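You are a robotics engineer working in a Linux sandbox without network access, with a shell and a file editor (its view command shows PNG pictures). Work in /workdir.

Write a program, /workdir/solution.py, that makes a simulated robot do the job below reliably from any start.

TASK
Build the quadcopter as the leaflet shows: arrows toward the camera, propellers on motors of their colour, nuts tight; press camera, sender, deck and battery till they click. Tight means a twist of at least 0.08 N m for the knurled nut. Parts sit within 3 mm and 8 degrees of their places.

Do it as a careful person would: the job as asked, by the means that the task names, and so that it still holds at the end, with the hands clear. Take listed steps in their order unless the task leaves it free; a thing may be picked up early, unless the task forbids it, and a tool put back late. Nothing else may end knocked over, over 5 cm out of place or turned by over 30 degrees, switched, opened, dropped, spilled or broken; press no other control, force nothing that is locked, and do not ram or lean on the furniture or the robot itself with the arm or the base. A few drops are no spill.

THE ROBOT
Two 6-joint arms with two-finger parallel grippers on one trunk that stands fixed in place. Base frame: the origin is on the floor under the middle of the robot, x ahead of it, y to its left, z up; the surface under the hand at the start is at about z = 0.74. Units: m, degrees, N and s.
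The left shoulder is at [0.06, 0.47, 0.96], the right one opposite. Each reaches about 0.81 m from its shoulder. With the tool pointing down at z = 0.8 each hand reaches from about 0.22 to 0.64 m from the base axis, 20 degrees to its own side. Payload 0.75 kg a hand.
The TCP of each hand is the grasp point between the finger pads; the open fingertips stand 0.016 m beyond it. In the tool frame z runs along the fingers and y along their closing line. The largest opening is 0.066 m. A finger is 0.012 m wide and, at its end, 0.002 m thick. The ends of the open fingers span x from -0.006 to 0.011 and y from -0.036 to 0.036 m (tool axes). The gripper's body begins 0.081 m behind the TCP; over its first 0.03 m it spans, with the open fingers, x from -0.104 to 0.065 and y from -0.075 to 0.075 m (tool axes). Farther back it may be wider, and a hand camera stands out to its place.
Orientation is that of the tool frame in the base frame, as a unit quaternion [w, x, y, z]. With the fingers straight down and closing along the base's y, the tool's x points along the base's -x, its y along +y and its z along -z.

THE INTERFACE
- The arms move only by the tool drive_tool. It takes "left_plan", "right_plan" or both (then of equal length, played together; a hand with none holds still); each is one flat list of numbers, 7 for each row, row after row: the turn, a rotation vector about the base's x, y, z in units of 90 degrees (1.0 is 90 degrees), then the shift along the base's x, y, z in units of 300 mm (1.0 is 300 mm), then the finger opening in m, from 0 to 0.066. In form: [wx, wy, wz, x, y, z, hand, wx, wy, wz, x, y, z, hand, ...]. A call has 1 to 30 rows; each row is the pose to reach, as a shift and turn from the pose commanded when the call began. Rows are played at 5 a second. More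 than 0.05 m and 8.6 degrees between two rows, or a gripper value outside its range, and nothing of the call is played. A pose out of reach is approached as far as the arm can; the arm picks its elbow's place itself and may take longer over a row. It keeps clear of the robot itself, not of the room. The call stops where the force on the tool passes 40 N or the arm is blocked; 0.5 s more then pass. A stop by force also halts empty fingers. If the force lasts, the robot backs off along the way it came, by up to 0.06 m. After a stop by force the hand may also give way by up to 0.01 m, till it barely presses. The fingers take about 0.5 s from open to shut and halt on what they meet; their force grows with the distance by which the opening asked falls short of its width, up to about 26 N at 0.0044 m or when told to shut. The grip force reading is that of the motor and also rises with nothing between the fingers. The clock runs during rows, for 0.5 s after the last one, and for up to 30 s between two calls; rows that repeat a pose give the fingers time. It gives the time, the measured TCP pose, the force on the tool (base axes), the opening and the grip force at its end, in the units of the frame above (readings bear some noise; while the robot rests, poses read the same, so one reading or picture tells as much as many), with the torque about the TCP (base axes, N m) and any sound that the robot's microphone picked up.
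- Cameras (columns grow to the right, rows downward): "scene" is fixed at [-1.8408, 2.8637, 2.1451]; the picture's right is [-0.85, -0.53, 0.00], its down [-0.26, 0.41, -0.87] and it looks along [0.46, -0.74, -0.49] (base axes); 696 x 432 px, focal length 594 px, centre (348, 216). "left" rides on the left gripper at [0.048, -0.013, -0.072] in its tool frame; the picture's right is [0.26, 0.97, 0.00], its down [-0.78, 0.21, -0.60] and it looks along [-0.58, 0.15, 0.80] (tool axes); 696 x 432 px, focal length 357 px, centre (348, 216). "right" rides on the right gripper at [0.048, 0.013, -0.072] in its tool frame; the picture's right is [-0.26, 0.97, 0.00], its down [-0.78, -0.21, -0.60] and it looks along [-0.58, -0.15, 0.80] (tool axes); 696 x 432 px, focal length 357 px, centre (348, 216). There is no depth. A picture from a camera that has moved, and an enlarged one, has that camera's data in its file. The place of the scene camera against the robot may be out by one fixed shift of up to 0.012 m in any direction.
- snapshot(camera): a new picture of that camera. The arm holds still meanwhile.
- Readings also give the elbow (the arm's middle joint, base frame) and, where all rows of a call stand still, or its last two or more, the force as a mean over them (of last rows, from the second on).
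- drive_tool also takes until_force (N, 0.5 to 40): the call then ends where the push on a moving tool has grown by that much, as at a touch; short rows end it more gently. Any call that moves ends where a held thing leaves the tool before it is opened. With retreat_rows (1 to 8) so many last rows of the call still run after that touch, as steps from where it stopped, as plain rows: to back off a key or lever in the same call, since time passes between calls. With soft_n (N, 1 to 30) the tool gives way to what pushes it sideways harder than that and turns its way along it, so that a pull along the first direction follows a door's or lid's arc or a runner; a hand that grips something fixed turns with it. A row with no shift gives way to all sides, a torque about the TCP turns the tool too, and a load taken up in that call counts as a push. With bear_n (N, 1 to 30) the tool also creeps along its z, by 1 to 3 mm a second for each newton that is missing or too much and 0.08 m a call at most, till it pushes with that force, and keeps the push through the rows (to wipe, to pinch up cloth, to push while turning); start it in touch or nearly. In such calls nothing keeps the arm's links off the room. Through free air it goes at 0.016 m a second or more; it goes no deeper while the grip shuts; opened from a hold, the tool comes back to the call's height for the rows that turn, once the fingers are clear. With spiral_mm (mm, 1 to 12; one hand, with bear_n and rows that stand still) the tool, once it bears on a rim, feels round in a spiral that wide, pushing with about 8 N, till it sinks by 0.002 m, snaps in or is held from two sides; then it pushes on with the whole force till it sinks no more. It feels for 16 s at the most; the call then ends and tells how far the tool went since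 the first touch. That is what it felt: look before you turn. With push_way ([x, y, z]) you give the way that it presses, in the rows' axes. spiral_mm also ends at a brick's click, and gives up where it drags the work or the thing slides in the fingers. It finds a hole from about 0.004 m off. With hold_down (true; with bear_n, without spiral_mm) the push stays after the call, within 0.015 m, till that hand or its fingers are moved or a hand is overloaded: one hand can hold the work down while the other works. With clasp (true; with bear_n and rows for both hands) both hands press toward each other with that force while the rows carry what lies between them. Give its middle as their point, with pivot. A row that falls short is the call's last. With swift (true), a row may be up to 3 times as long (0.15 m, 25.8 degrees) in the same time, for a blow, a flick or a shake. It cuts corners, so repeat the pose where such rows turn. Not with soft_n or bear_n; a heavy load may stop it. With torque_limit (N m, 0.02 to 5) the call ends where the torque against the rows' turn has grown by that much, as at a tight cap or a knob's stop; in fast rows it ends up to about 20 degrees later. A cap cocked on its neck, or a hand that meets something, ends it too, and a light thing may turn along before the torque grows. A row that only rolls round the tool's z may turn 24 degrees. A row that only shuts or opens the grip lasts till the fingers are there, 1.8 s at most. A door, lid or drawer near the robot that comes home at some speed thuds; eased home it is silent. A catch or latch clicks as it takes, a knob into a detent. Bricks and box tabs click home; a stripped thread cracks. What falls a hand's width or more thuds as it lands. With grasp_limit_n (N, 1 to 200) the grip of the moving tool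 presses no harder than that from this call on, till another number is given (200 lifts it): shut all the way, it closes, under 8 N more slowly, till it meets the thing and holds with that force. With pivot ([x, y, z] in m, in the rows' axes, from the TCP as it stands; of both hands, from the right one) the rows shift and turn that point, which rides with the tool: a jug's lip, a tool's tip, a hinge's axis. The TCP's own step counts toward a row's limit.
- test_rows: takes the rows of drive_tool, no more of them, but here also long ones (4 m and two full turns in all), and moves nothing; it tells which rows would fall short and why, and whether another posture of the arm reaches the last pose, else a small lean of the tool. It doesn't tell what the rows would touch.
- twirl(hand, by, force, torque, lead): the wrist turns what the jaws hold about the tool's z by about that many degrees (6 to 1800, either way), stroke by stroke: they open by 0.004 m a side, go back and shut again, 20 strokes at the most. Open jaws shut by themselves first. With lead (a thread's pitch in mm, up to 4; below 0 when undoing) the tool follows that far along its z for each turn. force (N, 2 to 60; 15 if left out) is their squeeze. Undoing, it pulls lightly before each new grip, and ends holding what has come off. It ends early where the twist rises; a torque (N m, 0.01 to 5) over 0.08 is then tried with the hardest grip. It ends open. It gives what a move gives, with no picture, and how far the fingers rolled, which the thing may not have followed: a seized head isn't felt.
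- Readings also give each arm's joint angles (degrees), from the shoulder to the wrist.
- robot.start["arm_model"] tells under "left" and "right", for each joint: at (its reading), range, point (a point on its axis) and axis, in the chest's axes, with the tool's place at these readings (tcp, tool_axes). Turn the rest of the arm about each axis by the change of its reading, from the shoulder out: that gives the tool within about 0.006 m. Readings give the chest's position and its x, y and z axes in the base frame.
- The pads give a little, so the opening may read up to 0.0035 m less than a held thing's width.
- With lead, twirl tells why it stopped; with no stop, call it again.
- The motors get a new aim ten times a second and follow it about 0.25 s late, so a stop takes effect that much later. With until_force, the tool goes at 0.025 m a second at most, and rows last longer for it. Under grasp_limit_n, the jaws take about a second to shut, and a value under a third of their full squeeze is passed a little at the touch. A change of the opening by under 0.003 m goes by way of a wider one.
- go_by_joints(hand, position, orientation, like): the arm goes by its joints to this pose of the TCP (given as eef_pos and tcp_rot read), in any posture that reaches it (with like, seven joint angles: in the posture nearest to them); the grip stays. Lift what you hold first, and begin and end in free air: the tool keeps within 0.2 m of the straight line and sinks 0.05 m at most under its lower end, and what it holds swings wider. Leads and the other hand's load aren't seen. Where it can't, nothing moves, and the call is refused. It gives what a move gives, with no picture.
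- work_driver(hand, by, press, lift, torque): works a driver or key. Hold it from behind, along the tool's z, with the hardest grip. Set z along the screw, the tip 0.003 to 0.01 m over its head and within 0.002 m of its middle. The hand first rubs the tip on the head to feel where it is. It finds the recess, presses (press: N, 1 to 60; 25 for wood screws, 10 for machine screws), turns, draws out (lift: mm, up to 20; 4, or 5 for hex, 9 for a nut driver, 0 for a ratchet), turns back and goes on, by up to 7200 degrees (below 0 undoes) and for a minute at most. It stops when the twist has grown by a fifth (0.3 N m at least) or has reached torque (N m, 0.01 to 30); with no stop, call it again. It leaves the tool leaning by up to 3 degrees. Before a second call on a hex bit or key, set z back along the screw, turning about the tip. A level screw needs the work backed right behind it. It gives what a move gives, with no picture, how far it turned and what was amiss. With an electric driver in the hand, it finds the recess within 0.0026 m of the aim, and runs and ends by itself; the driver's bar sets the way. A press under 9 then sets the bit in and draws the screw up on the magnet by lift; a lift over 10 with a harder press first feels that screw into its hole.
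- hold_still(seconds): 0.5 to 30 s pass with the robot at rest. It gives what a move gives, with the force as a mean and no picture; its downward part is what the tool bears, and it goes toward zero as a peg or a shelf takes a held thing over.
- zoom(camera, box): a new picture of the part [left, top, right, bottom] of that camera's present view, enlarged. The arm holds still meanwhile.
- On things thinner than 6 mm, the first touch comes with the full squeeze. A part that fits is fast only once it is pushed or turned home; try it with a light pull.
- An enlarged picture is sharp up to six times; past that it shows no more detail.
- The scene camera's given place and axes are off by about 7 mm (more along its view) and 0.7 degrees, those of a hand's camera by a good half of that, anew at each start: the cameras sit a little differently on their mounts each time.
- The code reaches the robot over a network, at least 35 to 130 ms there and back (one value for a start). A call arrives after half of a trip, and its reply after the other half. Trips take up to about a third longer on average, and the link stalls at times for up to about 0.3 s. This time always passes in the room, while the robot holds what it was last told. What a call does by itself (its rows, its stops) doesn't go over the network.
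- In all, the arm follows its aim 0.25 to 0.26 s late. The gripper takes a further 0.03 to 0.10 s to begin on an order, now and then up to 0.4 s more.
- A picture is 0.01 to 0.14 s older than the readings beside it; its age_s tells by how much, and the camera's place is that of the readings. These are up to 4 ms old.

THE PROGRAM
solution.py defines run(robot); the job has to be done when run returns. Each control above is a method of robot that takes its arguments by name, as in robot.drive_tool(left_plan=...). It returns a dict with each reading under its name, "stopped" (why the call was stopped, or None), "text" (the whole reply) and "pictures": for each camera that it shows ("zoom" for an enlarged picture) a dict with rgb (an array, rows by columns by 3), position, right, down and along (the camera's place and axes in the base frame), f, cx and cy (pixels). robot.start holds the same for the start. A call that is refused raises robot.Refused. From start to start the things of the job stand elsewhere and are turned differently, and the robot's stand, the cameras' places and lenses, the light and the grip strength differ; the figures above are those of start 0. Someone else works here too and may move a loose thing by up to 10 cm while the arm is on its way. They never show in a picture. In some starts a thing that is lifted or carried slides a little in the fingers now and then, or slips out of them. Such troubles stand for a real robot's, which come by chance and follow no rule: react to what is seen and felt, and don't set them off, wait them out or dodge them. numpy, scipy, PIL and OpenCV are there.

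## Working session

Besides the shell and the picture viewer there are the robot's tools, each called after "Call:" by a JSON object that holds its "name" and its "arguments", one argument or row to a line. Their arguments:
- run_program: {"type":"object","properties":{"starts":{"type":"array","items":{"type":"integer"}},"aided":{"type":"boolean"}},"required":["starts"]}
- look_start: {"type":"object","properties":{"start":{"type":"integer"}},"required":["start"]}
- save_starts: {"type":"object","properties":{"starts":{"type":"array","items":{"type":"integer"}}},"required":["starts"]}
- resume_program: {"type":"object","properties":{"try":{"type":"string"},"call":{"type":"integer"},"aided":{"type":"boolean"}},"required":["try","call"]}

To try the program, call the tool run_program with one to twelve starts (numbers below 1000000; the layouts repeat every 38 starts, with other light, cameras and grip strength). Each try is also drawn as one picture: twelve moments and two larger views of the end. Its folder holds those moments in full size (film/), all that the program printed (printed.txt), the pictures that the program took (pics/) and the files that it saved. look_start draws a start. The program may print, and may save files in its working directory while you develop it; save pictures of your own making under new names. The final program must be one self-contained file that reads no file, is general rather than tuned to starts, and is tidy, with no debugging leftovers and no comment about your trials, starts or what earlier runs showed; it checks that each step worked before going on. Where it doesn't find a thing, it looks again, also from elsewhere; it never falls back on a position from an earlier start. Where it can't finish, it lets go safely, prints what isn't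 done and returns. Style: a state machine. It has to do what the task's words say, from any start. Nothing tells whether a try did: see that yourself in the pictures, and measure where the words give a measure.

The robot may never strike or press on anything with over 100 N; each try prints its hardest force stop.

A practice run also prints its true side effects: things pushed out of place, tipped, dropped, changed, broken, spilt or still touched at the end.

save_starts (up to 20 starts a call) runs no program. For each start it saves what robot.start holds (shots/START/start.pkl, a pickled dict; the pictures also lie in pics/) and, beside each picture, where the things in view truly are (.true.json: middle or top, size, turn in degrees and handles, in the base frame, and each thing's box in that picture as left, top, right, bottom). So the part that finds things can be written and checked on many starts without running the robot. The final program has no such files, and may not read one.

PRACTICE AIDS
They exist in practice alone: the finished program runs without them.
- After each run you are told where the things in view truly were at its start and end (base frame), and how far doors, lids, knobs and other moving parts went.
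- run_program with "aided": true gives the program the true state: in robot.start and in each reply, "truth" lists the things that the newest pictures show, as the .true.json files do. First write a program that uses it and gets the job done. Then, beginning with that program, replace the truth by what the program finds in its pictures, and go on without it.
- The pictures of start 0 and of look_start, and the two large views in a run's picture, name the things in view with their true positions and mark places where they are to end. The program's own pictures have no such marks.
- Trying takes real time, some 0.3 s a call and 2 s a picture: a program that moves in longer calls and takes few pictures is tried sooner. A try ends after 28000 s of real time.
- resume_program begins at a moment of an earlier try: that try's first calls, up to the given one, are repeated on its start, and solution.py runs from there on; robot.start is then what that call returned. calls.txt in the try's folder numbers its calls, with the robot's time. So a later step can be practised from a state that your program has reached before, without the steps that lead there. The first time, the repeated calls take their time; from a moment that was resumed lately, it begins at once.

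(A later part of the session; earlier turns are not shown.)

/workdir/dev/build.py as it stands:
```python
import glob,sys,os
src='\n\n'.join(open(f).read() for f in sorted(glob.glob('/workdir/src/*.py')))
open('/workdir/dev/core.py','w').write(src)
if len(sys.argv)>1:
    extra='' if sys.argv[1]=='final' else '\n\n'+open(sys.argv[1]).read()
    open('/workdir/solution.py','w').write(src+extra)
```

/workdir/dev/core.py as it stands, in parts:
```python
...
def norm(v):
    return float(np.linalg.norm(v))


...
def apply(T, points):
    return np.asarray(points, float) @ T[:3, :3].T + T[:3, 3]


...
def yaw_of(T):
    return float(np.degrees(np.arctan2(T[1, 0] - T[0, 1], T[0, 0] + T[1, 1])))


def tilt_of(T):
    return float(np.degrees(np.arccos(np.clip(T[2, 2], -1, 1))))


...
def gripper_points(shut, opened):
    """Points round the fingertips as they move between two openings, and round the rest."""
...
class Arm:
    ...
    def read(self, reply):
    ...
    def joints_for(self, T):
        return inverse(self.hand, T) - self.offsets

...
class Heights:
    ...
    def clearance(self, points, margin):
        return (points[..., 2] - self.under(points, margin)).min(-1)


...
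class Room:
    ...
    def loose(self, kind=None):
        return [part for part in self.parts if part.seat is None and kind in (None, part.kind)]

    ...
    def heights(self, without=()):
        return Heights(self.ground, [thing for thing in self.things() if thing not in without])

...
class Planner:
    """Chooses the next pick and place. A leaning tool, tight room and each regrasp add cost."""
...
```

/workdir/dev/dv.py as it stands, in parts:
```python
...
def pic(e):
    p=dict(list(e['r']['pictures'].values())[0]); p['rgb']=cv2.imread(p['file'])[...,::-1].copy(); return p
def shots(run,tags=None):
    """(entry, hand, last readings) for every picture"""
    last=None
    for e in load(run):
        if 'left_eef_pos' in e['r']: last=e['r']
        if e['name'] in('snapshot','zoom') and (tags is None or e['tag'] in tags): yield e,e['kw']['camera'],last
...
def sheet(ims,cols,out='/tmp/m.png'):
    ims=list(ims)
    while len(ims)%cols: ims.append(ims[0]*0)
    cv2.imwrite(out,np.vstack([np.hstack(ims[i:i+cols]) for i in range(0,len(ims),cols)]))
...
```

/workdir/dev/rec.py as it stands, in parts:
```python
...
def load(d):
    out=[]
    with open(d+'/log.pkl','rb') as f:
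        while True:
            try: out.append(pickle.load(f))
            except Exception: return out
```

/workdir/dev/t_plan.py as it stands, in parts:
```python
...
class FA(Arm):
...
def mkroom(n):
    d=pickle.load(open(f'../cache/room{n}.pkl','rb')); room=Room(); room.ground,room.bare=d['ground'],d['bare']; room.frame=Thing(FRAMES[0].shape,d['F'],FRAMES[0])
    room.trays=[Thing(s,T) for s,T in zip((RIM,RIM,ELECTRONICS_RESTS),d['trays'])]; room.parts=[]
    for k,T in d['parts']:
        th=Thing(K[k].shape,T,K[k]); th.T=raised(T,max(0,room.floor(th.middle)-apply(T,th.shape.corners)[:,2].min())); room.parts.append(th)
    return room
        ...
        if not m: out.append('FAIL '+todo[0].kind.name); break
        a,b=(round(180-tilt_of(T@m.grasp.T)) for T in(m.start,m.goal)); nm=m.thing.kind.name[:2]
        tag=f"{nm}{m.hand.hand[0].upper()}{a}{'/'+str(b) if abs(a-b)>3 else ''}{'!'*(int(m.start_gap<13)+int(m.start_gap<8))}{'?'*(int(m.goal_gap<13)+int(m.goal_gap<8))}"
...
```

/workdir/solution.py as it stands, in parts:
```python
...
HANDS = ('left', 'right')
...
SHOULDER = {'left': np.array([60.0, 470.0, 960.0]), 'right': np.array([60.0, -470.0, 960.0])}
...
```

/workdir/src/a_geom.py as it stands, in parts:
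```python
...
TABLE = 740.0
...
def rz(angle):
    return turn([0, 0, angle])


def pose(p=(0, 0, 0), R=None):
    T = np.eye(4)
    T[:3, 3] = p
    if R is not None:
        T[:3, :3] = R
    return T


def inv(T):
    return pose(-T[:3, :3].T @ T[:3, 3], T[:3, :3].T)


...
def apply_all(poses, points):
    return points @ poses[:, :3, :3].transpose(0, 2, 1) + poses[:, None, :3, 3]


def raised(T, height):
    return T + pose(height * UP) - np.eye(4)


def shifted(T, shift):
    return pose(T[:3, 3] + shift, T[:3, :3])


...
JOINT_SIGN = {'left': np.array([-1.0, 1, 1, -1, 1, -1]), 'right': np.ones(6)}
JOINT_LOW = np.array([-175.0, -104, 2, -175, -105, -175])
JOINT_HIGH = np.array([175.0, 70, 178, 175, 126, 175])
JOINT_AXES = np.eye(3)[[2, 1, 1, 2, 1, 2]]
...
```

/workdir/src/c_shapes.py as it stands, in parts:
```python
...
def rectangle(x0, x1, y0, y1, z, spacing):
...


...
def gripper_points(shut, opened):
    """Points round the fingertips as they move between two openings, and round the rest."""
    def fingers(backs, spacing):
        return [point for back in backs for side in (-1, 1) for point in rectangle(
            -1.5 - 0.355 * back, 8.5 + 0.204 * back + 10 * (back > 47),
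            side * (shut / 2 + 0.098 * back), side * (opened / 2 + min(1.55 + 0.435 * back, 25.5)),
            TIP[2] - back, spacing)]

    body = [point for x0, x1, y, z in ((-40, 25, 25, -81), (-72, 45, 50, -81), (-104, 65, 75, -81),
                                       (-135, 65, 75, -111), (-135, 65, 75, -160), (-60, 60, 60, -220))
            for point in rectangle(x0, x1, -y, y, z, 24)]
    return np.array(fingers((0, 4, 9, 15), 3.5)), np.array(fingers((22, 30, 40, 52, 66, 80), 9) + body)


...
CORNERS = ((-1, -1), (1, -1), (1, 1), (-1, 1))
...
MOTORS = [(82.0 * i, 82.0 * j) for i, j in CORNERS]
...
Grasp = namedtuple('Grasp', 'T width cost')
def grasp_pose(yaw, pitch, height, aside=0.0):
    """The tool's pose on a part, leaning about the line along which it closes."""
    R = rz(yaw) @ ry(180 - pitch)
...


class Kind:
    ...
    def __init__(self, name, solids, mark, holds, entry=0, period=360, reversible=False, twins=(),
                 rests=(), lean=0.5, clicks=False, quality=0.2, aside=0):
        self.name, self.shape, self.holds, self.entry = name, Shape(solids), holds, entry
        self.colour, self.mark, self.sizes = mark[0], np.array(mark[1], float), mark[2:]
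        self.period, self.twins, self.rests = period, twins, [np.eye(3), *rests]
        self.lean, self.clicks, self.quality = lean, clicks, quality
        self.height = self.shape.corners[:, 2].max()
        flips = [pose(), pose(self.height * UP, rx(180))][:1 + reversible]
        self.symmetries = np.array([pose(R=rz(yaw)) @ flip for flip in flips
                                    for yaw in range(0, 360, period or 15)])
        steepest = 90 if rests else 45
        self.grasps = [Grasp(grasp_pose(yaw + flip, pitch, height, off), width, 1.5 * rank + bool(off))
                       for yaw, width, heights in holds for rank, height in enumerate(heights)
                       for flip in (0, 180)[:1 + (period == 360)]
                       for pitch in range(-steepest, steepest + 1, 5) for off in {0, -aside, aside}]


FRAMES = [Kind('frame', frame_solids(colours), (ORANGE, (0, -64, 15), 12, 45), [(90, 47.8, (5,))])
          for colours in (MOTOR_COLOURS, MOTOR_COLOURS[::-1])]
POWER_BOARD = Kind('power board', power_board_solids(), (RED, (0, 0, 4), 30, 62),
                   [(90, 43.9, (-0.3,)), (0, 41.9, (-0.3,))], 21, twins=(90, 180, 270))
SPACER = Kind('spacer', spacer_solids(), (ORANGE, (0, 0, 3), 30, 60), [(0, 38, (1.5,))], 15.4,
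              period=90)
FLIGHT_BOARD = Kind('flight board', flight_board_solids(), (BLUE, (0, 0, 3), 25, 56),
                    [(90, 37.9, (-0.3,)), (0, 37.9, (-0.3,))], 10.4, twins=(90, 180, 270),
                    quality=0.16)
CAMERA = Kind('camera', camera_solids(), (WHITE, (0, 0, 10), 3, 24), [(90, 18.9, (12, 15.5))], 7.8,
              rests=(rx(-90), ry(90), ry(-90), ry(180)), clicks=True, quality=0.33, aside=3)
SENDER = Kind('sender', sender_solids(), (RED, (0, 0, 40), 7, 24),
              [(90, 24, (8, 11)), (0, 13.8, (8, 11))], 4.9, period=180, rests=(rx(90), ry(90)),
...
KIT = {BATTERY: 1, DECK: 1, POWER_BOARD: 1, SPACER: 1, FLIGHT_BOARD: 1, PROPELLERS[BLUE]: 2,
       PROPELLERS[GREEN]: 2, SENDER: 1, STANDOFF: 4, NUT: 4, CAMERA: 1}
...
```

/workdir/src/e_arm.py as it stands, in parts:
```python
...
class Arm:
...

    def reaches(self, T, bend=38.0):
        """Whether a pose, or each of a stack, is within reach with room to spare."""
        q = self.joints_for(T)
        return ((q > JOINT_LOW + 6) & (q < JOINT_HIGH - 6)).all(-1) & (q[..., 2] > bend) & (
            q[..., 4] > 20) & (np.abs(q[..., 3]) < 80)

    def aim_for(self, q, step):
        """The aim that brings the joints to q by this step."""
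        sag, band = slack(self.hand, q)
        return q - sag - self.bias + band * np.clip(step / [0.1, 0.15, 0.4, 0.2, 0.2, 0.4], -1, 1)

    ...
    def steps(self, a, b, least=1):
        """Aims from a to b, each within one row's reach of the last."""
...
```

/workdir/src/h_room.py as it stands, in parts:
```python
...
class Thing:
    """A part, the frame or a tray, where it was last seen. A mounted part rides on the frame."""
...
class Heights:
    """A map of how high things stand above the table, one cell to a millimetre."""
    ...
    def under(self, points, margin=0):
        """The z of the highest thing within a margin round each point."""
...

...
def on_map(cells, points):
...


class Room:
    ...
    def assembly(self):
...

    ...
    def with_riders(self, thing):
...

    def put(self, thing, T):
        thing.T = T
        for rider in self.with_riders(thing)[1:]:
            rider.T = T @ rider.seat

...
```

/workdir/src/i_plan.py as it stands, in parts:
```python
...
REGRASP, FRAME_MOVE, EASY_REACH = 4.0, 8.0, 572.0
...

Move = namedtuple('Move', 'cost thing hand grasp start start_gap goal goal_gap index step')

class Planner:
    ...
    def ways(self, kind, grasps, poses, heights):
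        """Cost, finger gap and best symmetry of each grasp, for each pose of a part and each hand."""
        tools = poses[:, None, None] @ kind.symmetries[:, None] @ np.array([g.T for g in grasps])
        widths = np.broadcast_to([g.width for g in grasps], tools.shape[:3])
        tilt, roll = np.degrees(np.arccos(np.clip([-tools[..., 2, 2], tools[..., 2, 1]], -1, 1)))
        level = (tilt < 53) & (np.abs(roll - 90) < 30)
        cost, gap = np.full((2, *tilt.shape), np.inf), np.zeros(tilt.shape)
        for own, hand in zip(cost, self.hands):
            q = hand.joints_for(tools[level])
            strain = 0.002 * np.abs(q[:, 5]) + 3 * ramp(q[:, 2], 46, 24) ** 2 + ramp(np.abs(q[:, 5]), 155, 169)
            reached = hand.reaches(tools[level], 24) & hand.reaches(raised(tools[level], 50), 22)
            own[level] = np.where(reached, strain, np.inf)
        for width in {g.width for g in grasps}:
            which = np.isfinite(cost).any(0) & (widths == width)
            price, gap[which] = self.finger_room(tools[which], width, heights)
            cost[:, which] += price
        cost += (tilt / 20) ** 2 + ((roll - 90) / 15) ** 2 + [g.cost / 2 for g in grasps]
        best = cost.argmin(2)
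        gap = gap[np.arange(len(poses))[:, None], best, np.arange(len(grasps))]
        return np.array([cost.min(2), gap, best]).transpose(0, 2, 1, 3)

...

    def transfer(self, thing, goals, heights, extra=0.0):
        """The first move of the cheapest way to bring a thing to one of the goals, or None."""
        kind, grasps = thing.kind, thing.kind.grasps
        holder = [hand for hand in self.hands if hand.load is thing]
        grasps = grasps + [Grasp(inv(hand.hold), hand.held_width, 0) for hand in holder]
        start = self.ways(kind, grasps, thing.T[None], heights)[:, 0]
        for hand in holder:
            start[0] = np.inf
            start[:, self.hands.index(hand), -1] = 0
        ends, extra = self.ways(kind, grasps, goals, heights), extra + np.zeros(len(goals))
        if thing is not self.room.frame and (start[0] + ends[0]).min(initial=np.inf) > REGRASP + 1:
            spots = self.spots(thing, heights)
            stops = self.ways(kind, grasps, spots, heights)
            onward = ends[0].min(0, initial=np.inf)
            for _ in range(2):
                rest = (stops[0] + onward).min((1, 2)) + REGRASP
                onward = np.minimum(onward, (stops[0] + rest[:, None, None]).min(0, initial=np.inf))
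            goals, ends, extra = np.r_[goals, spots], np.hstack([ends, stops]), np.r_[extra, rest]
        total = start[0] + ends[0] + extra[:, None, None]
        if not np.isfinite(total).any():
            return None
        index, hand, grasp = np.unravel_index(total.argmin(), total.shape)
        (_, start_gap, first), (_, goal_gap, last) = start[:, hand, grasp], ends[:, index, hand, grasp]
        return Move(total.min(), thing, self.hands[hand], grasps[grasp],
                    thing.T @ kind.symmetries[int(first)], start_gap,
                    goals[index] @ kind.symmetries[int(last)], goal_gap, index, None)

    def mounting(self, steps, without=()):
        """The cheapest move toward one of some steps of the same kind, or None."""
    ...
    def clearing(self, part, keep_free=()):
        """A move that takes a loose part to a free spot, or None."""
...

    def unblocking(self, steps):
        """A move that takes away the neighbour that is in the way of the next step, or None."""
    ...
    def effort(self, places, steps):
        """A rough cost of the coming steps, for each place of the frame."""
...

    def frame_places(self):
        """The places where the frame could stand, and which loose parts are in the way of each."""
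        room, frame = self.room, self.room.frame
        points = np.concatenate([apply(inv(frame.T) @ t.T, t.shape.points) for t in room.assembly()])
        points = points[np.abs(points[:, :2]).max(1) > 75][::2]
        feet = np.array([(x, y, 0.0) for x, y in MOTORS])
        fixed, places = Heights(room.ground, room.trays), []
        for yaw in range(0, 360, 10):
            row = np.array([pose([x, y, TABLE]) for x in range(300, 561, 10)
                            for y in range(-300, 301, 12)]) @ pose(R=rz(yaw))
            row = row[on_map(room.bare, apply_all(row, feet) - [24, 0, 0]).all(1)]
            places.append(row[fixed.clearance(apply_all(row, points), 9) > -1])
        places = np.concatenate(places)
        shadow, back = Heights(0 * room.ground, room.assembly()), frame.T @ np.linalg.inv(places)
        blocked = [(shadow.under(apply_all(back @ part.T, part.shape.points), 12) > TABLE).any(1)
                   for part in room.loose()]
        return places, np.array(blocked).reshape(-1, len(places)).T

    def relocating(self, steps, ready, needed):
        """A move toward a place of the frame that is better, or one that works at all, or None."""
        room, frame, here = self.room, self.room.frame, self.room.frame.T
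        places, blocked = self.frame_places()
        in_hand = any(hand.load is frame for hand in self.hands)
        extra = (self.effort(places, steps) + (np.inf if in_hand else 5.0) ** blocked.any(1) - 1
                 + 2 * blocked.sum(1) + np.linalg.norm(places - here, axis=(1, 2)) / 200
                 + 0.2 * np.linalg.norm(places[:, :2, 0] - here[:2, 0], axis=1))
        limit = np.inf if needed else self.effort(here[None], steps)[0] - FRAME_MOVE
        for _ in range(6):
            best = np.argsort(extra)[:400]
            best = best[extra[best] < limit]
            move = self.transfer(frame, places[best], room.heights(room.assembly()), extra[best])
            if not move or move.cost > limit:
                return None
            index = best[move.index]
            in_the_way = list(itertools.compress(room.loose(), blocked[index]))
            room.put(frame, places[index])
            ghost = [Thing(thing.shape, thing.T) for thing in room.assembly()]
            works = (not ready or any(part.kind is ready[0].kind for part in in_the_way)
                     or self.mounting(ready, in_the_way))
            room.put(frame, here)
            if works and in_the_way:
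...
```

View /tmp/m.png

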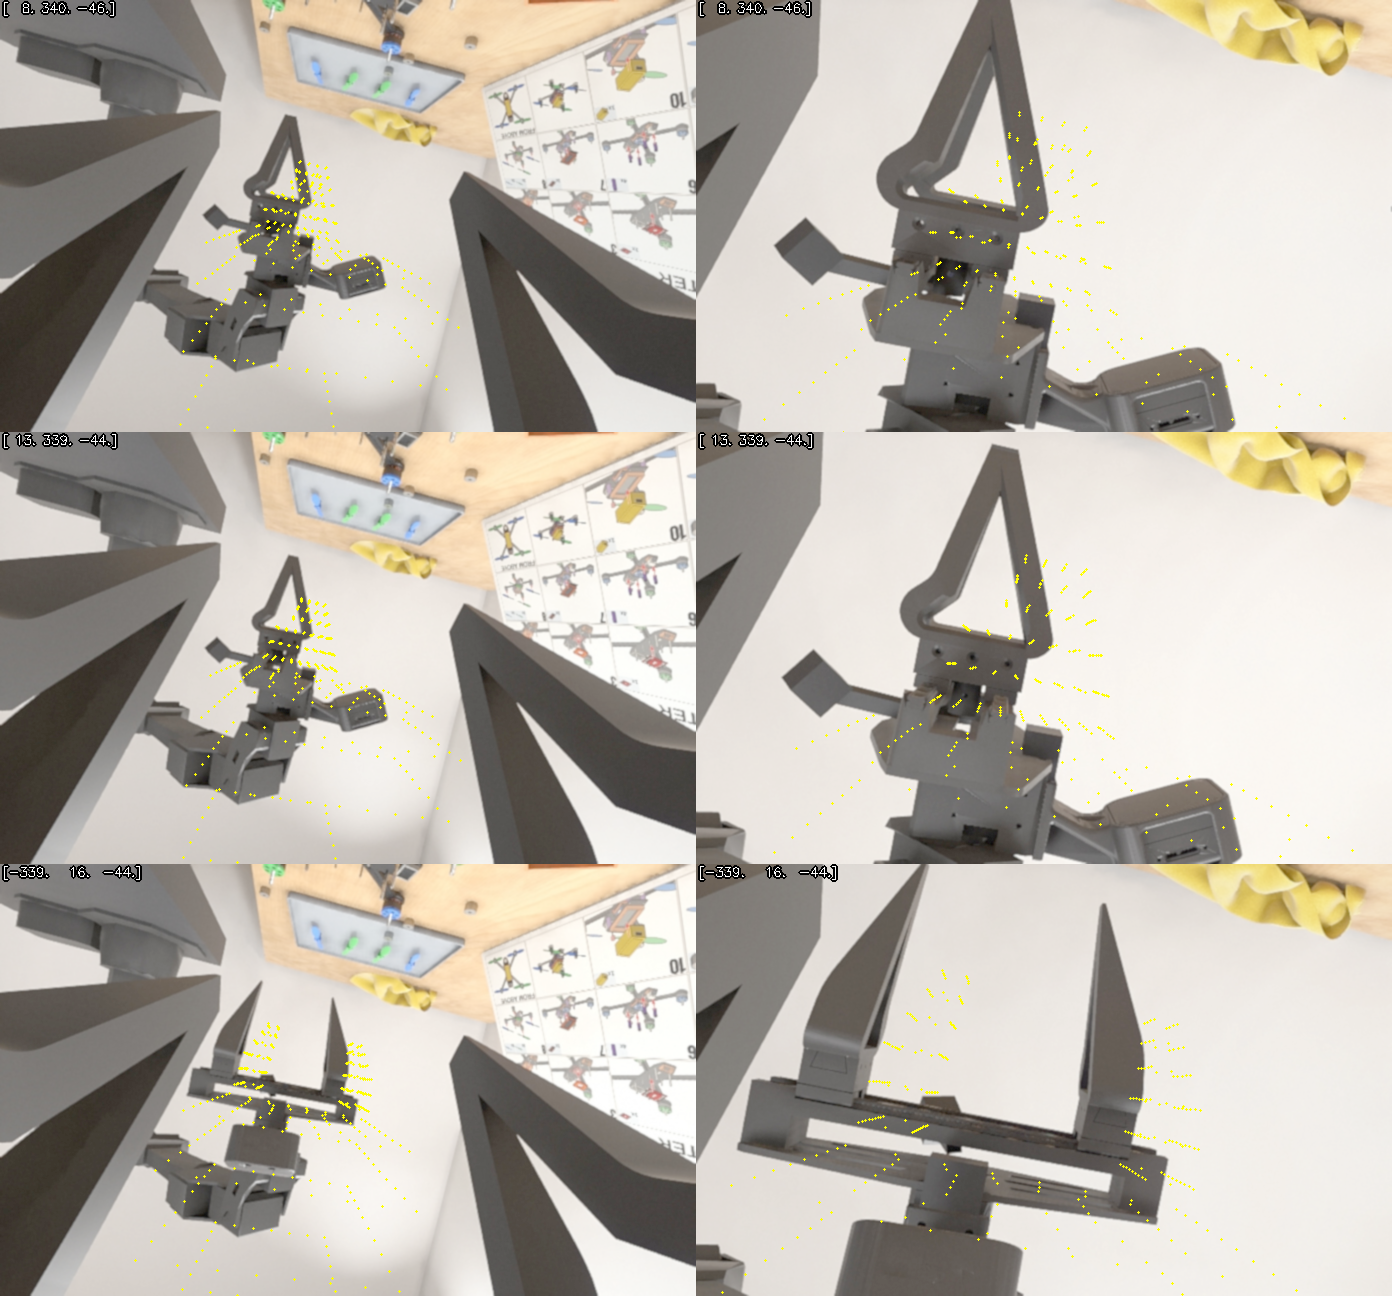

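```bash
cd /workdir/dev && python - <<'E'
s=open('../src/c_shapes.py').read()
a=s.index("    body = [point for x0"); b=s.index("    return np.array(fingers((0, 4")
s=s[:a]+'''    rail, camera = [(-32, 20, 77, -72), (-36, 26, 77, -98)], [(30, 60, 24, -70), (40, 68, 24, -82)]
    block = [(-104, -60, 26, -95), (-114, -60, 26, -125), (-50, 45, 45, -160), (-55, 55, 55, -220)]
    body = [point for x0, x1, y, z in rail + camera + block for point in rectangle(x0, x1, -y, y, z, 14)]
'''+s[b:]
open('../src/c_shapes.py','w').write(s)
E
python build.py; (python t_plan.py 5 16 2 19 >/tmp/a 2>&1 & python t_plan.py 22 29 32 31 >/tmp/b 2>&1; wait); cat /tmp/a /tmp/b | cut -c1-330
```

```text
5 (522,-10) [frR35>440,60] ...caL15? ...[frL0>380,-12] ..deL16!! ..[blR20>474,14] .....nuL30 . 25s
16 (553,-43) [baL1>376,406] [nuL0>418,42] [frR20>420,-12] ....FAIL sender 17s
2 (474,-90) [frR0>390,-48] .......[frR0>390,-84] ..........nuL45!! baL21 25s
19 (487,-60) [frR5>360,-36] ....seL15? ...stL20 ....grR20 ...nuR45!! . 17s
22 (469,-87) [frR0>400,-36] ....FAIL sender 24s
29 (467,13) [frL15>380,-12] ....seL1! .......[blR20>474,14] .....nuR25 FAIL battery 22s
32 (558,35) poL40 spL40 flL40 caL20 FAIL sender 6s
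31 (406,-52) [frR0>370,0] ....[seL45!>362,56] ....stL25 deL13/0! ...grR35 .nuR10! nuR35 nuR40 . 23s
```

```bash
cd /workdir/dev && cat > t_why.py <<'E'
from t_plan import *
for a in sys.argv[1:]:
    n,name=a.split(':'); n=int(n); room=mkroom(n); P=Planner(room,[FA(h) for h in HANDS]); k=[k for k in KIT if k.name.startswith(name)][0]
    p=max(room.loose(k),key=lambda p:min(norm(p.middle-SHOULDER[h]) for h in HANDS)); H=room.heights([p,room.frame]); print(a,p.middle,round(yaw_of(p.T)))
    T=(p.T@k.symmetries[:,None]@np.array([g.T for g in k.grasps])).reshape(-1,4,4); W=np.tile([g.width for g in k.grasps],len(k.symmetries)); rows=[]
    for h in P.hands:
        q=h.joints_for(T)
        for i in np.flatnonzero(np.isfinite(q).all(1)&(T[:,2,2]<-.5)):
            t,b=gripper_points(W[i]+2,W[i]+5); rows.append((round(180-tilt_of(T[i])),h.hand,q[i].round(),H.clearance(apply(T[i],t),0).round(1),H.clearance(apply(T[i],b),2).round(1)))
    rows.sort(key=lambda r:r[0])
    for r in rows[::max(1,len(rows)//6)]: print('  ',*r)
E
python t_why.py 16:sender 22:sender 29:batt 2:nut 19:nut
```

```text
16:sender [686.56 156.4  763.05] 93
   30 left [-32.  79.  16.  19.  62. 140.] 6.3 11.2
   35 left [-32.  75.  24.  24.  54. -45.] 10.8 14.3
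   40 left [-33.  70.  37.  33.  44. -54.] 10.7 12.7
   45 left [-34.  67.  45.  43.  38. -65.] 10.6 11.0
   50 left [-35.  66.  50.  56.  34. -77.] 10.4 9.2
   55 left [-35.  66.  54.  70.  33. -91.] 10.3 2.0
   60 left [ -36.   66.   57.   84.   33. -105.] 10.2 -8.1
22:sender [605.4   27.84 764.22] 83
   36 left [-46.  73.  29.  28.  51. 129.] 9.0 18.9
   36 left [-45.  78.  18.  25.  57. -47.] 12.0 21.9
   41 left [-46.  70.  38.  36.  44. -59.] 8.8 4.8
   46 left [-47.  68.  44.  46.  40. -68.] 8.7 0.3
   51 left [-48.  66.  52.  60.  36.  96.] 11.6 0.2
   56 left [-49.  67.  52.  72.  35.  86.] 8.5 -13.6
29:batt [621.09 -20.04 755.  ] 180
2:nut [603.4   15.21 747.72] 9
   30 left [ -38.   74.   25.   -8.   51. -164.] 4.7 19.8
   35 left [-35.  77.  21. -22.  53.  39.] 8.1 19.3
   40 left [-45.  67.  45.  28.  34. 138.] 4.4 8.5
   40 right [ 46.  77.  24. -20.  43.  32.] 7.9 21.9
   45 left [ -37.   63.   55.  -30.   20. -142.] 4.3 -4.7
   45 left [-45.  65.  50.  38.  28. -52.] 7.8 20.0
   45 right [ 38.  69.  43.  26.  26. 145.] 4.3 10.1
19:nut [ 639.19 -308.09  746.02] 0
   0 right [16. 75. 18.  0. 86. 16.] 4.0 26.0
   5 right [  16.   62.   45.   -0.   68. -179.] 7.3 28.6
   15 right [16. 55. 61. -0. 49.  1.] 3.5 23.6
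   20 right [ 14.  51.  70.   9.  40. 158.] 6.8 19.4
   30 right [ 26.  59.  58. -34.  58. -92.] 3.0 11.7
   40 right [  8.  48.  83.  59.  27. -86.] 6.2 13.3
   45 right [ 25.  49.  86. -75.  28. 104.] 2.6 7.5
```

```bash
cd /workdir/dev && python - <<'E'
import pickle
d=pickle.load(open('../shots/0/start.pkl','rb'))['arm_model']['right']
for k,v in d.items(): print(k,str(v)[:900])
E
```

```text
at [53.28, 22.47, 0.0, 67.49, 0.14, 91.03, 53.03]
range [[-175.0, 175.0], [-104.0, 70.0], [0.0, 0.0], [2.0, 178.0], [-175.0, 175.0], [-105.0, 126.0], [-175.0, 175.0]]
point [[0.06, -0.47, -0.048], [0.06, -0.47, 0.0], [0.06, -0.47, 0.0], [0.1615, -0.334, 0.2545], [0.281, -0.1737, 0.2546], [0.3408, -0.0935, 0.2547], [0.3395, -0.0948, 0.15]]
axis [[0.0, 0.0, 1.0], [-0.8016, 0.5979, 0.0], [0.0, 0.0, 0.0], [-0.8016, 0.5979, 0.0], [0.5979, 0.8016, 0.0008], [-0.8016, 0.5979, 0.0025], [-0.0122, -0.0123, -0.9999]]
slides [False, False, False, False, False, False, False]
tcp [0.3385, -0.096, 0.055]
tool_axes [[-0.9999, -0.0035, 0.0115], [-0.0036, 0.9999, -0.0123], [-0.0114, -0.0123, -0.9999]]
```

```bash
cd /workdir/dev && python - <<'E'
s=open('../src/a_geom.py').read()
s=s.replace("JOINT_LOW = np.array([-175.0, -104, 2, -175, -105, -175])\nJOINT_HIGH = np.array([175.0, 70, 178, 175, 126, 175])","JOINT_LOW = np.array([-169.0, -98, 20, -80, 20, -169])\nJOINT_HIGH = np.array([169.0, 68.3, 172, 80, 120, 169])")
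open('../src/a_geom.py','w').write(s)
s=open('../src/e_arm.py').read()
a=s.index("    def reaches("); b=s.index("    def aim_for")
s=s[:a]+'''    def reaches(self, T, bend=24.0):
        """Whether a pose, or each of a stack, is within reach with room to spare."""
        q = self.joints_for(T)
        return ((q > JOINT_LOW) & (q < JOINT_HIGH)).all(-1) & (q[..., 2] > bend)

'''+s[b:]
open('../src/e_arm.py','w').write(s)
s=open('../src/c_shapes.py').read()
s=s.replace('''for off in {0, -aside, aside}]
''','''for off in {0, -aside, aside}]

    def tugs(self):
        """Crooked or far-off grasps that only serve to drag it nearer."""
        if self in FRAMES:
            holds = [(pose([x, y, 0]), yaw, 27.8, 19, 0) for x, y in MOTORS for yaw in range(0, 180, 15)]
        else:
            holds = [(pose(off * np.ptp(self.shape.corners @ rz(yaw)[:, 0]) * rz(yaw)[:, 0]), yaw + twist,
                      min(width + abs(twist) * (0.2 + width / 200), 53), heights[0], abs(twist) / 5)
                     for yaw, width, heights in self.holds for twist in (-35, -20, 0, 20, 35)
                     for off in (-0.27, 0, 0.27)]
        return [Grasp(T @ grasp_pose(yaw + flip, pitch, height), width, cost)
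                for T, yaw, width, height, cost in holds for flip in (0, 180)
                for pitch in range(-45, 46, 5)]
''')
open('../src/c_shapes.py','w').write(s)

s=open('../src/i_plan.py').read()
s=s.replace("Move = namedtuple('Move', 'cost thing hand grasp start start_gap goal goal_gap index step')","Move = namedtuple('Move', 'cost thing hand grasp start start_gap goal goal_gap index dragged step')")
s=s.replace("hand.reaches(tools[level], 24) & hand.reaches(raised(tools[level], 50), 22)","hand.reaches(tools[level]) & hand.reaches(raised(tools[level], 50))")
s=s.replace("def transfer(self, thing, goals, heights, extra=0.0):","def transfer(self, thing, goals, heights, extra=0.0, dragged=False):")
s=s.replace("kind, grasps = thing.kind, thing.kind.grasps","kind, grasps = thing.kind, thing.kind.tugs() if dragged else thing.kind.grasps")
s=s.replace("        if thing is not self.room.frame and (start[0] + ends[0]).min(initial=np.inf) > REGRASP + 1:","        direct = (start[0] + ends[0]).min(initial=np.inf)\n        if direct > REGRASP + 1 and thing is not self.room.frame and not dragged:")
s=s.replace("goal_gap, index, None)","goal_gap, index, dragged, None)")
a=s.index("    def frame_places(self):")
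s=s[:a]+'''    def frame_places(self):
        """The places where the frame could stand if no loose part were in the way."""
        room, frame = self.room, self.room.frame
        points = room.points_of(frame)
        points = points[np.abs(points[:, :2]).max(1) > 75][::2]
        feet = np.array([(x, y, 0.0) for x, y in MOTORS])
        fixed, places = Heights(room.ground, room.trays), []
        grid = np.array([pose([x, y, TABLE]) for x in range(300, 561, 10) for y in range(-300, 301, 12)])
        for yaw in range(0, 360, 10):
            row = grid @ pose(R=rz(yaw))
            row = row[on_map(room.bare, apply_all(row, feet) - [24, 0, 0]).all(1)]
            places.append(row[fixed.clearance(apply_all(row, points), 9) > -1])
        return np.concatenate(places)

    def blocking(self, thing, places):
        """Which loose parts are in the way of a thing, for each of some places."""
        shadow = Heights(0 * self.room.ground, self.room.with_riders(thing))
        back, loose = thing.T @ np.linalg.inv(places), self.room.loose()
        blocked = np.zeros((len(places), len(loose)), bool)
        for column, part in zip(blocked.T, loose):
            if part is not thing:
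                column[:] = shadow.under(apply_all(back @ part.T, part.shape.points), 12).max(1) > TABLE
        return blocked

    def making_room(self, move, places):
        """The move itself if these places are free for its thing, else one that clears them."""
        thing = move.thing
        parts = itertools.compress(self.room.loose(), self.blocking(thing, places).any(0))
        ghosts = [Thing(rider.shape, shifted(place @ inv(thing.T) @ rider.T, [7 * i, 7 * j, 0]))
                  for place in places for rider in self.room.with_riders(thing) for i, j in CORNERS]
        moves = [self.clearing(part, ghosts) for part in parts] + [move]
        return moves[0] if all(moves) else None

    def relocating(self, steps, ready, needed):
        """A move toward a place of the frame that is better, or one that works at all, or None."""
        room, frame, here = self.room, self.room.frame, self.room.frame.T
        places = self.frame_places()
        blocked = self.blocking(frame, places)
        in_hand = any(hand.load is frame for hand in self.hands)
        extra = (self.effort(places, steps) + (1000 if in_hand else 5) * blocked.sum(1)
                 + np.linalg.norm((places - here) @ np.diag([40, 0, 0, 1]), axis=(1, 2)) / 200)
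        limit = np.inf if needed else self.effort(here[None], steps)[0] - FRAME_MOVE
        for _ in range(6):
            best = np.argsort(extra)[:400]
            best = best[extra[best] < limit]
            move = self.transfer(frame, places[best], room.heights(room.assembly()), extra[best])
            if not move or move.cost > limit:
                return self.dragging(frame) if len(best) and not move and not in_hand else None
            place = places[best[move.index]]
            in_the_way = list(itertools.compress(room.loose(), blocked[best[move.index]]))
            room.put(frame, place)
            works = (not ready or any(part.kind is ready[0].kind for part in in_the_way)
                     or self.mounting(ready, in_the_way))
            room.put(frame, here)
            move = works and self.making_room(move, place[None])
            if move:
                return move
            extra[np.linalg.norm((places - place) @ [100, 0, 0, 1], axis=1) < 35] = np.inf
        return None

    def dragging(self, thing):
        """A move that slides a thing toward the robot if no hand can lift it, or None."""
        room, kind = self.room, thing.kind
        heights, fixed = room.heights(room.with_riders(thing)), Heights(room.ground, room.trays)
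        if np.isfinite(self.ways(kind, kind.grasps, thing.T[None], heights)[0]).any():
            return None
        lanes, extra = [], []
        for angle, length in itertools.product(range(105, 256, 15), (25, 45, 70)):
            lane = np.array([shifted(thing.T, part * length * rz(angle)[:, 0]) for part in (0.3, 0.6, 1)])
            if fixed.clearance(apply_all(lane, room.points_of(thing)), 3).min() > -3:
                lanes.append(lane)
                extra.append(min(self.ways(kind, kind.grasps, lane[2:], fixed)[0].min(), 20 - length / 20)
                             + 5 * self.blocking(thing, lane).any(0).sum())
        move = lanes and self.transfer(thing, np.array(lanes)[:, 2], heights, np.array(extra), True)
        return self.making_room(move, lanes[move.index]) if move else None

    def plan(self, steps):
        """The next move for the steps that are still to do, or None."""
        kind = steps[0].kind
        ready = [step for step in steps if step.kind is kind and not step.part]
        for hand in self.hands:
            if hand.load is self.room.frame:
                return self.relocating(steps, [], True)
            if hand.load:
                return hand.load.kind is kind and self.mounting(ready) or self.clearing(hand.load)
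        return (self.relocating(steps, ready, False) or self.mounting(ready) or self.unblocking(ready)
                or next(filter(None, map(self.dragging, self.room.loose(kind))), None)
                or self.relocating(steps, ready, True))
'''
open('../src/i_plan.py','w').write(s)
s=open('../src/h_room.py').read()
s=s.replace('''    def put(self, thing, T):''','''    def points_of(self, thing):
        """Points on a thing and on what rides on it, in its own axes."""
        return np.concatenate([apply(inv(thing.T) @ rider.T, rider.shape.points)
                               for rider in self.with_riders(thing)])

    def put(self, thing, T):''')
open('../src/h_room.py','w').write(s)
s=open('t_plan.py').read()
s=s.replace("nm=m.thing.kind.name[:2]","nm=m.thing.kind.name[:2]+'~'*m.dragged")
open('t_plan.py','w').write(s)
E
python build.py; (python t_plan.py 5 16 2 19 >/tmp/a 2>&1 & python t_plan.py 22 29 32 31 >/tmp/b 2>&1; wait); cat /tmp/a /tmp/b | cut -c1-330
```

```text
5 (522,-10) [frR25>440,12] ...caL10? ...[frL5>380,-12] ..deL16!! ..blR35 ....nuL30 . 20s
16 (553,-43) [baL1>376,406] [nuL0>418,42] [frR20>420,-12] ....[seL40>376,70] seR15? ...stL19 ..[frR0>450,-108] ....[frR0>470,-108] ..nuR25 [baL10>446,0] . 19s
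2 (474,-90) [frR0>390,-48] .......[frR0>390,-84] ..........nuL35 baL21 24s
19 (487,-60) [frR5>360,-36] ....seL15? ...stL20 ....grR20 ...nuR45!! . 16s
22 (469,-87) [caR0>365,-66] [frR0>370,0] ....[seL46>334,-84] .........grR30 ..nuR5! nuR25 . 24s
29 (467,13) [frL15>380,-12] ....seL1! .......[blR20>306,112] .....nuR25 [ba~R36>586,-81] baR31 18s
32 (558,35) [frL30>420,84] ...........[blR0>418,-56] .grR25 [grR0>418,-56] ..[frL0>450,48] ..[nuR25>348,-28] .. 16s
31 (406,-52) [frR0>370,0] ....[seL45!>362,56] ....stL20 deL13/0! ...grR30 .nuR10! nuR30 nuR35 . 18s
```

```bash
cd /workdir; for k in deck battery camera; do for f in $(grep -l "PLAN $k (" runs/01[2-5]*/out.txt); do echo $f; awk "/PLAN $k/{p=1} p{print} /took/{if(p)exit}" $f | grep -E "OFF|heard" | sed 's/ tip.*\[.heard/ heard/; s/ OFF//; s/  */ /g' | cut -c1-60 | head -12 | tr '\n' ';'; echo; done; done | cut -c1-700
```

```text
runs/013_start23/out.txt
 high [-0.21 0.33 -0.19 -0. -1.91 20.69]; hover [-0.04 -0.03 0.13 0.32 -1.39 7.67]; feel [ 0.3 -0.02 -0.06 0.12 -0.02 5.85]; feel [ 0.27 0.04 -0.07 -0.43 -0.02 3.35]; down [0.34 0.05 0.02 0.34 0.38 0.94]; press4 heard: snap']; press [-0.15 -0.33 -0. 0.02 -0.01 -0.57]; press [-0.19 -0.24 0. 0.08 -0.11 -0.81]; press [-0.17 -0.39 0.01 0.07 -0.19 -0.96]; press [-0.1 -0.35 -0.02 0.07 -0.18 -0.98]; press [-0.14 -0.41 0. 0.03 -0.18 -0.98]; press [-0.13 -0.35 0.01 0.06 -0.19 -0.98];
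runs/015_start0/out.txt
 high [ 0.14 -0.15 0.04 -0.57 -0.09 21.55]; hover [ 0.09 -0.11 -0.06 -0.57 0.52 8.96]; feel [ 0.32 -0.46 -0.06 1.12 0.65 4.86]; down [ 0.11 -0.41 -0.11 0.67 -0.34 0.85]; press [ 0.13 -0.4 -0.11 0.65 -0.24 0.68]; press8 heard: snap']; press [ 0.51 -0.36 -0.14 -0.04 -0.51 -1.03];
runs/013_start23/out.txt
 high [ 2.12 -1.33 -1.54 -149.3 84.54 68.5 ]; hover [ 1.96 -2.17 0.24 2.72 4.11 34.9 ]; feel [ 1.29 -0.6 0.22 -2.17 -0.58 34.91]; feel [ 1.74 -0.53 0.3 -1.16 -0.45 34.76]; feel [ 2.38 -0.28 0.27 -1.9 0.26 34.01]; feel [ 2.81 -1.31 0.09 -2.18 0.07 33.72]; feel [ 3.19 -2.31 0.15 -2.04 -0.44 32.65]; feel [ 3.96 -4.42 -0.26 -1.23 0.04 32.59]; feel [ 4.08 -3.67 0.67 -2.64 -0.93 31.32]; feel [ 4.77 -6.36 -0.29 -1.03 -0.48 30.64]; feel [ 5.25 -6.58 0.45 -1.84 0.85 30.12]; feel [ 5.03 -7.62 0.32 -1.74 -1.63 29.26];
runs/015_start0/out.txt
 high [-1.03 0.18 0.19 -0.72 0.02 25.51]; hover [-0.11 -0.16 -0.06 -1.27 -0.53 12.3 ]; feel [ 0.04 -0.77 -0.06 1.23 0.43 9.64]; feel [ 0.35 -0.85 -0.23 0.86 0.96 7.57]; feel [ 0.56 -0.64 -0.07 0.62 -0.47 5.52]; down [ 0.76 -0.5 -0.1 0.73 -0.23 -0.14]; press4 heard: snap']; press [ 0.5 -0.35 -0.18 0.43 -0.53 -1.46];
runs/012_start0/out.txt
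 high [ 1.16 0.21 0.92 -0.72 -2.24 22.15]; hover [ 1.83 -0.39 0.63 0.69 0.8 10.03]; enter [ 1.81 0.25 0.38 -0.72 -0.02 5.47]; down [ 6.63 -0.04 0.95 -1.05 -0.06 4.42]; press [ 6.1 -0.44 0.66 -1.08 -0.73 4.26]; press [ 5.71 -0.71 0.53 -1.13 -1.1 4.3 ]; press [ 5.16 -0.9 0.56 -1.26 -1.33 4.12];
runs/013_start23/out.txt
 high [ 0.45 -1.02 -0.27 0.75 -1.29 20.03]; hover [ 0.32 -0.41 -0.05 -0.26 0.97 9.52]; feel [ 0.96 -0.57 -0.39 -0.87 0.93 6.71]; feel [ 0.32 1.03 0.64 -1.17 -0.7 2.72]; feel [ 0.36 0.91 0.08 -0.42 0.04 -0.05]; down [ 0.48 -0.01 0.2 0.07 0.22 -0.81]; press [ 0.43 0.34 0.22 -0.16 0.4 -0.92]; press [ 0.34 0.47 0.31 -0.18 0.4 -0.96]; press [ 0.39 0.3 0.09 -0.13 0.41 -0.94]; press [ 0.34 0.16 0.12 -0.08 0.41 -0.95]; press [ 0.4 0.31 0.17 -0.09 0.42 -0.97]; press [ 0.45 0.14 0.13 -0.15 0.45 -1. ];
runs/014_start23/out.txt
 high [ 0.31 -2. -2.45 1.27 -8.81 14.68]; hover [ 0.17 -1.3 -0.37 -0.39 -7.94 1.27]; feel [ 1.42 -1.53 -0.54 -6.8 -6.31 -24.11]; down [ 1.77 -3.3 -0.26 -4.24 -9.97 -4.41]; press [ 1.59 -3.7 -0.14 -8.68 -15.51 -23.81]; press [ 1.33 -3.97 -0.75 -16.7 -22.55 -45.39]; press [ 2.21 -6.02 -0.95 -15.81 -22.25 -46.31]; press [ 3.04 -8.2 -0.95 -14.43 -21.76 -46.65];
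```

```bash
cd /workdir/dev; python - <<'E'
from rec import load
import glob
for r in sorted(glob.glob('../runs/01[2-5]_*')):
    print(r,[(e['n'],e['name'],e['tag'],e['r'].get('heard')) for e in load(r) if 'heard' in e['r'].get('text','')])
E
ls ../runs/013_start23/ | grep -E "camera|press" | head -20 | tr '\n' ' '
```

```text
../runs/012_start0 []
../runs/012_start1 []
../runs/013_start1 []
../runs/013_start23 [(194, 'drive_tool', 'deck', 'snap')]
../runs/014_start1 []
../runs/014_start23 [(68, 'drive_tool', 'spacer', 'thud')]
../runs/014_start29 []
../runs/015_start0 [(244, 'drive_tool', 'deck', 'snap'), (277, 'drive_tool', 'battery', 'snap')]
../runs/015_start1 []
v000_camera.jpg v001_camera.jpg v002_camera.jpg v011_press.jpg v012_press.jpg v013_press.jpg v014_press.jpg v015_press.jpg v016_press.jpg v017_camera.jpg v027_press.jpg v039_press.jpg v050_press.jpg v061_press.jpg v073_press.jpg v074_press.jpg v075_press.jpg v076_press.jpg v077_press.jpg v078_press.jpg 
```

```bash
cd /workdir/dev; python - <<'E'
from dv import *
S=[e for e,h,r in shots('../runs/013_start23',['camera'])]
ims=[cv2.resize(pic(e)['rgb'][100:380,200:500,::-1],None,fx=1.6,fy=1.6,interpolation=cv2.INTER_CUBIC) for e in (S[-2],S[-1])]
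l=cv2.imread('../runs/006_start0/pics/008_zoom.png')[::-1,::-1]; ims.append(cv2.resize(l[230:370,250:400],(480,448),interpolation=cv2.INTER_CUBIC))
sheet(ims,3)
L=load('../runs/013_start23'); print([t for t in S[-1]['r']['truth'] if 'camera' in t['name'] or 'frame' in t['name']])
E
```

```text
[{'name': 'quadcopter frame', 'centre': [0.417, -0.026, 0.763], 'size': [0.193, 0.193, 0.047], 'yaw': -89.0, 'tilt': 0, 'foot_top_z': [0.74, 0.787]}, {'name': 'white flight camera', 'centre': [0.348, -0.027, 0.761], 'size': [0.019, 0.026, 0.02], 'yaw': -89.0, 'tilt': 0, 'foot_top_z': [0.751, 0.771]}]
```

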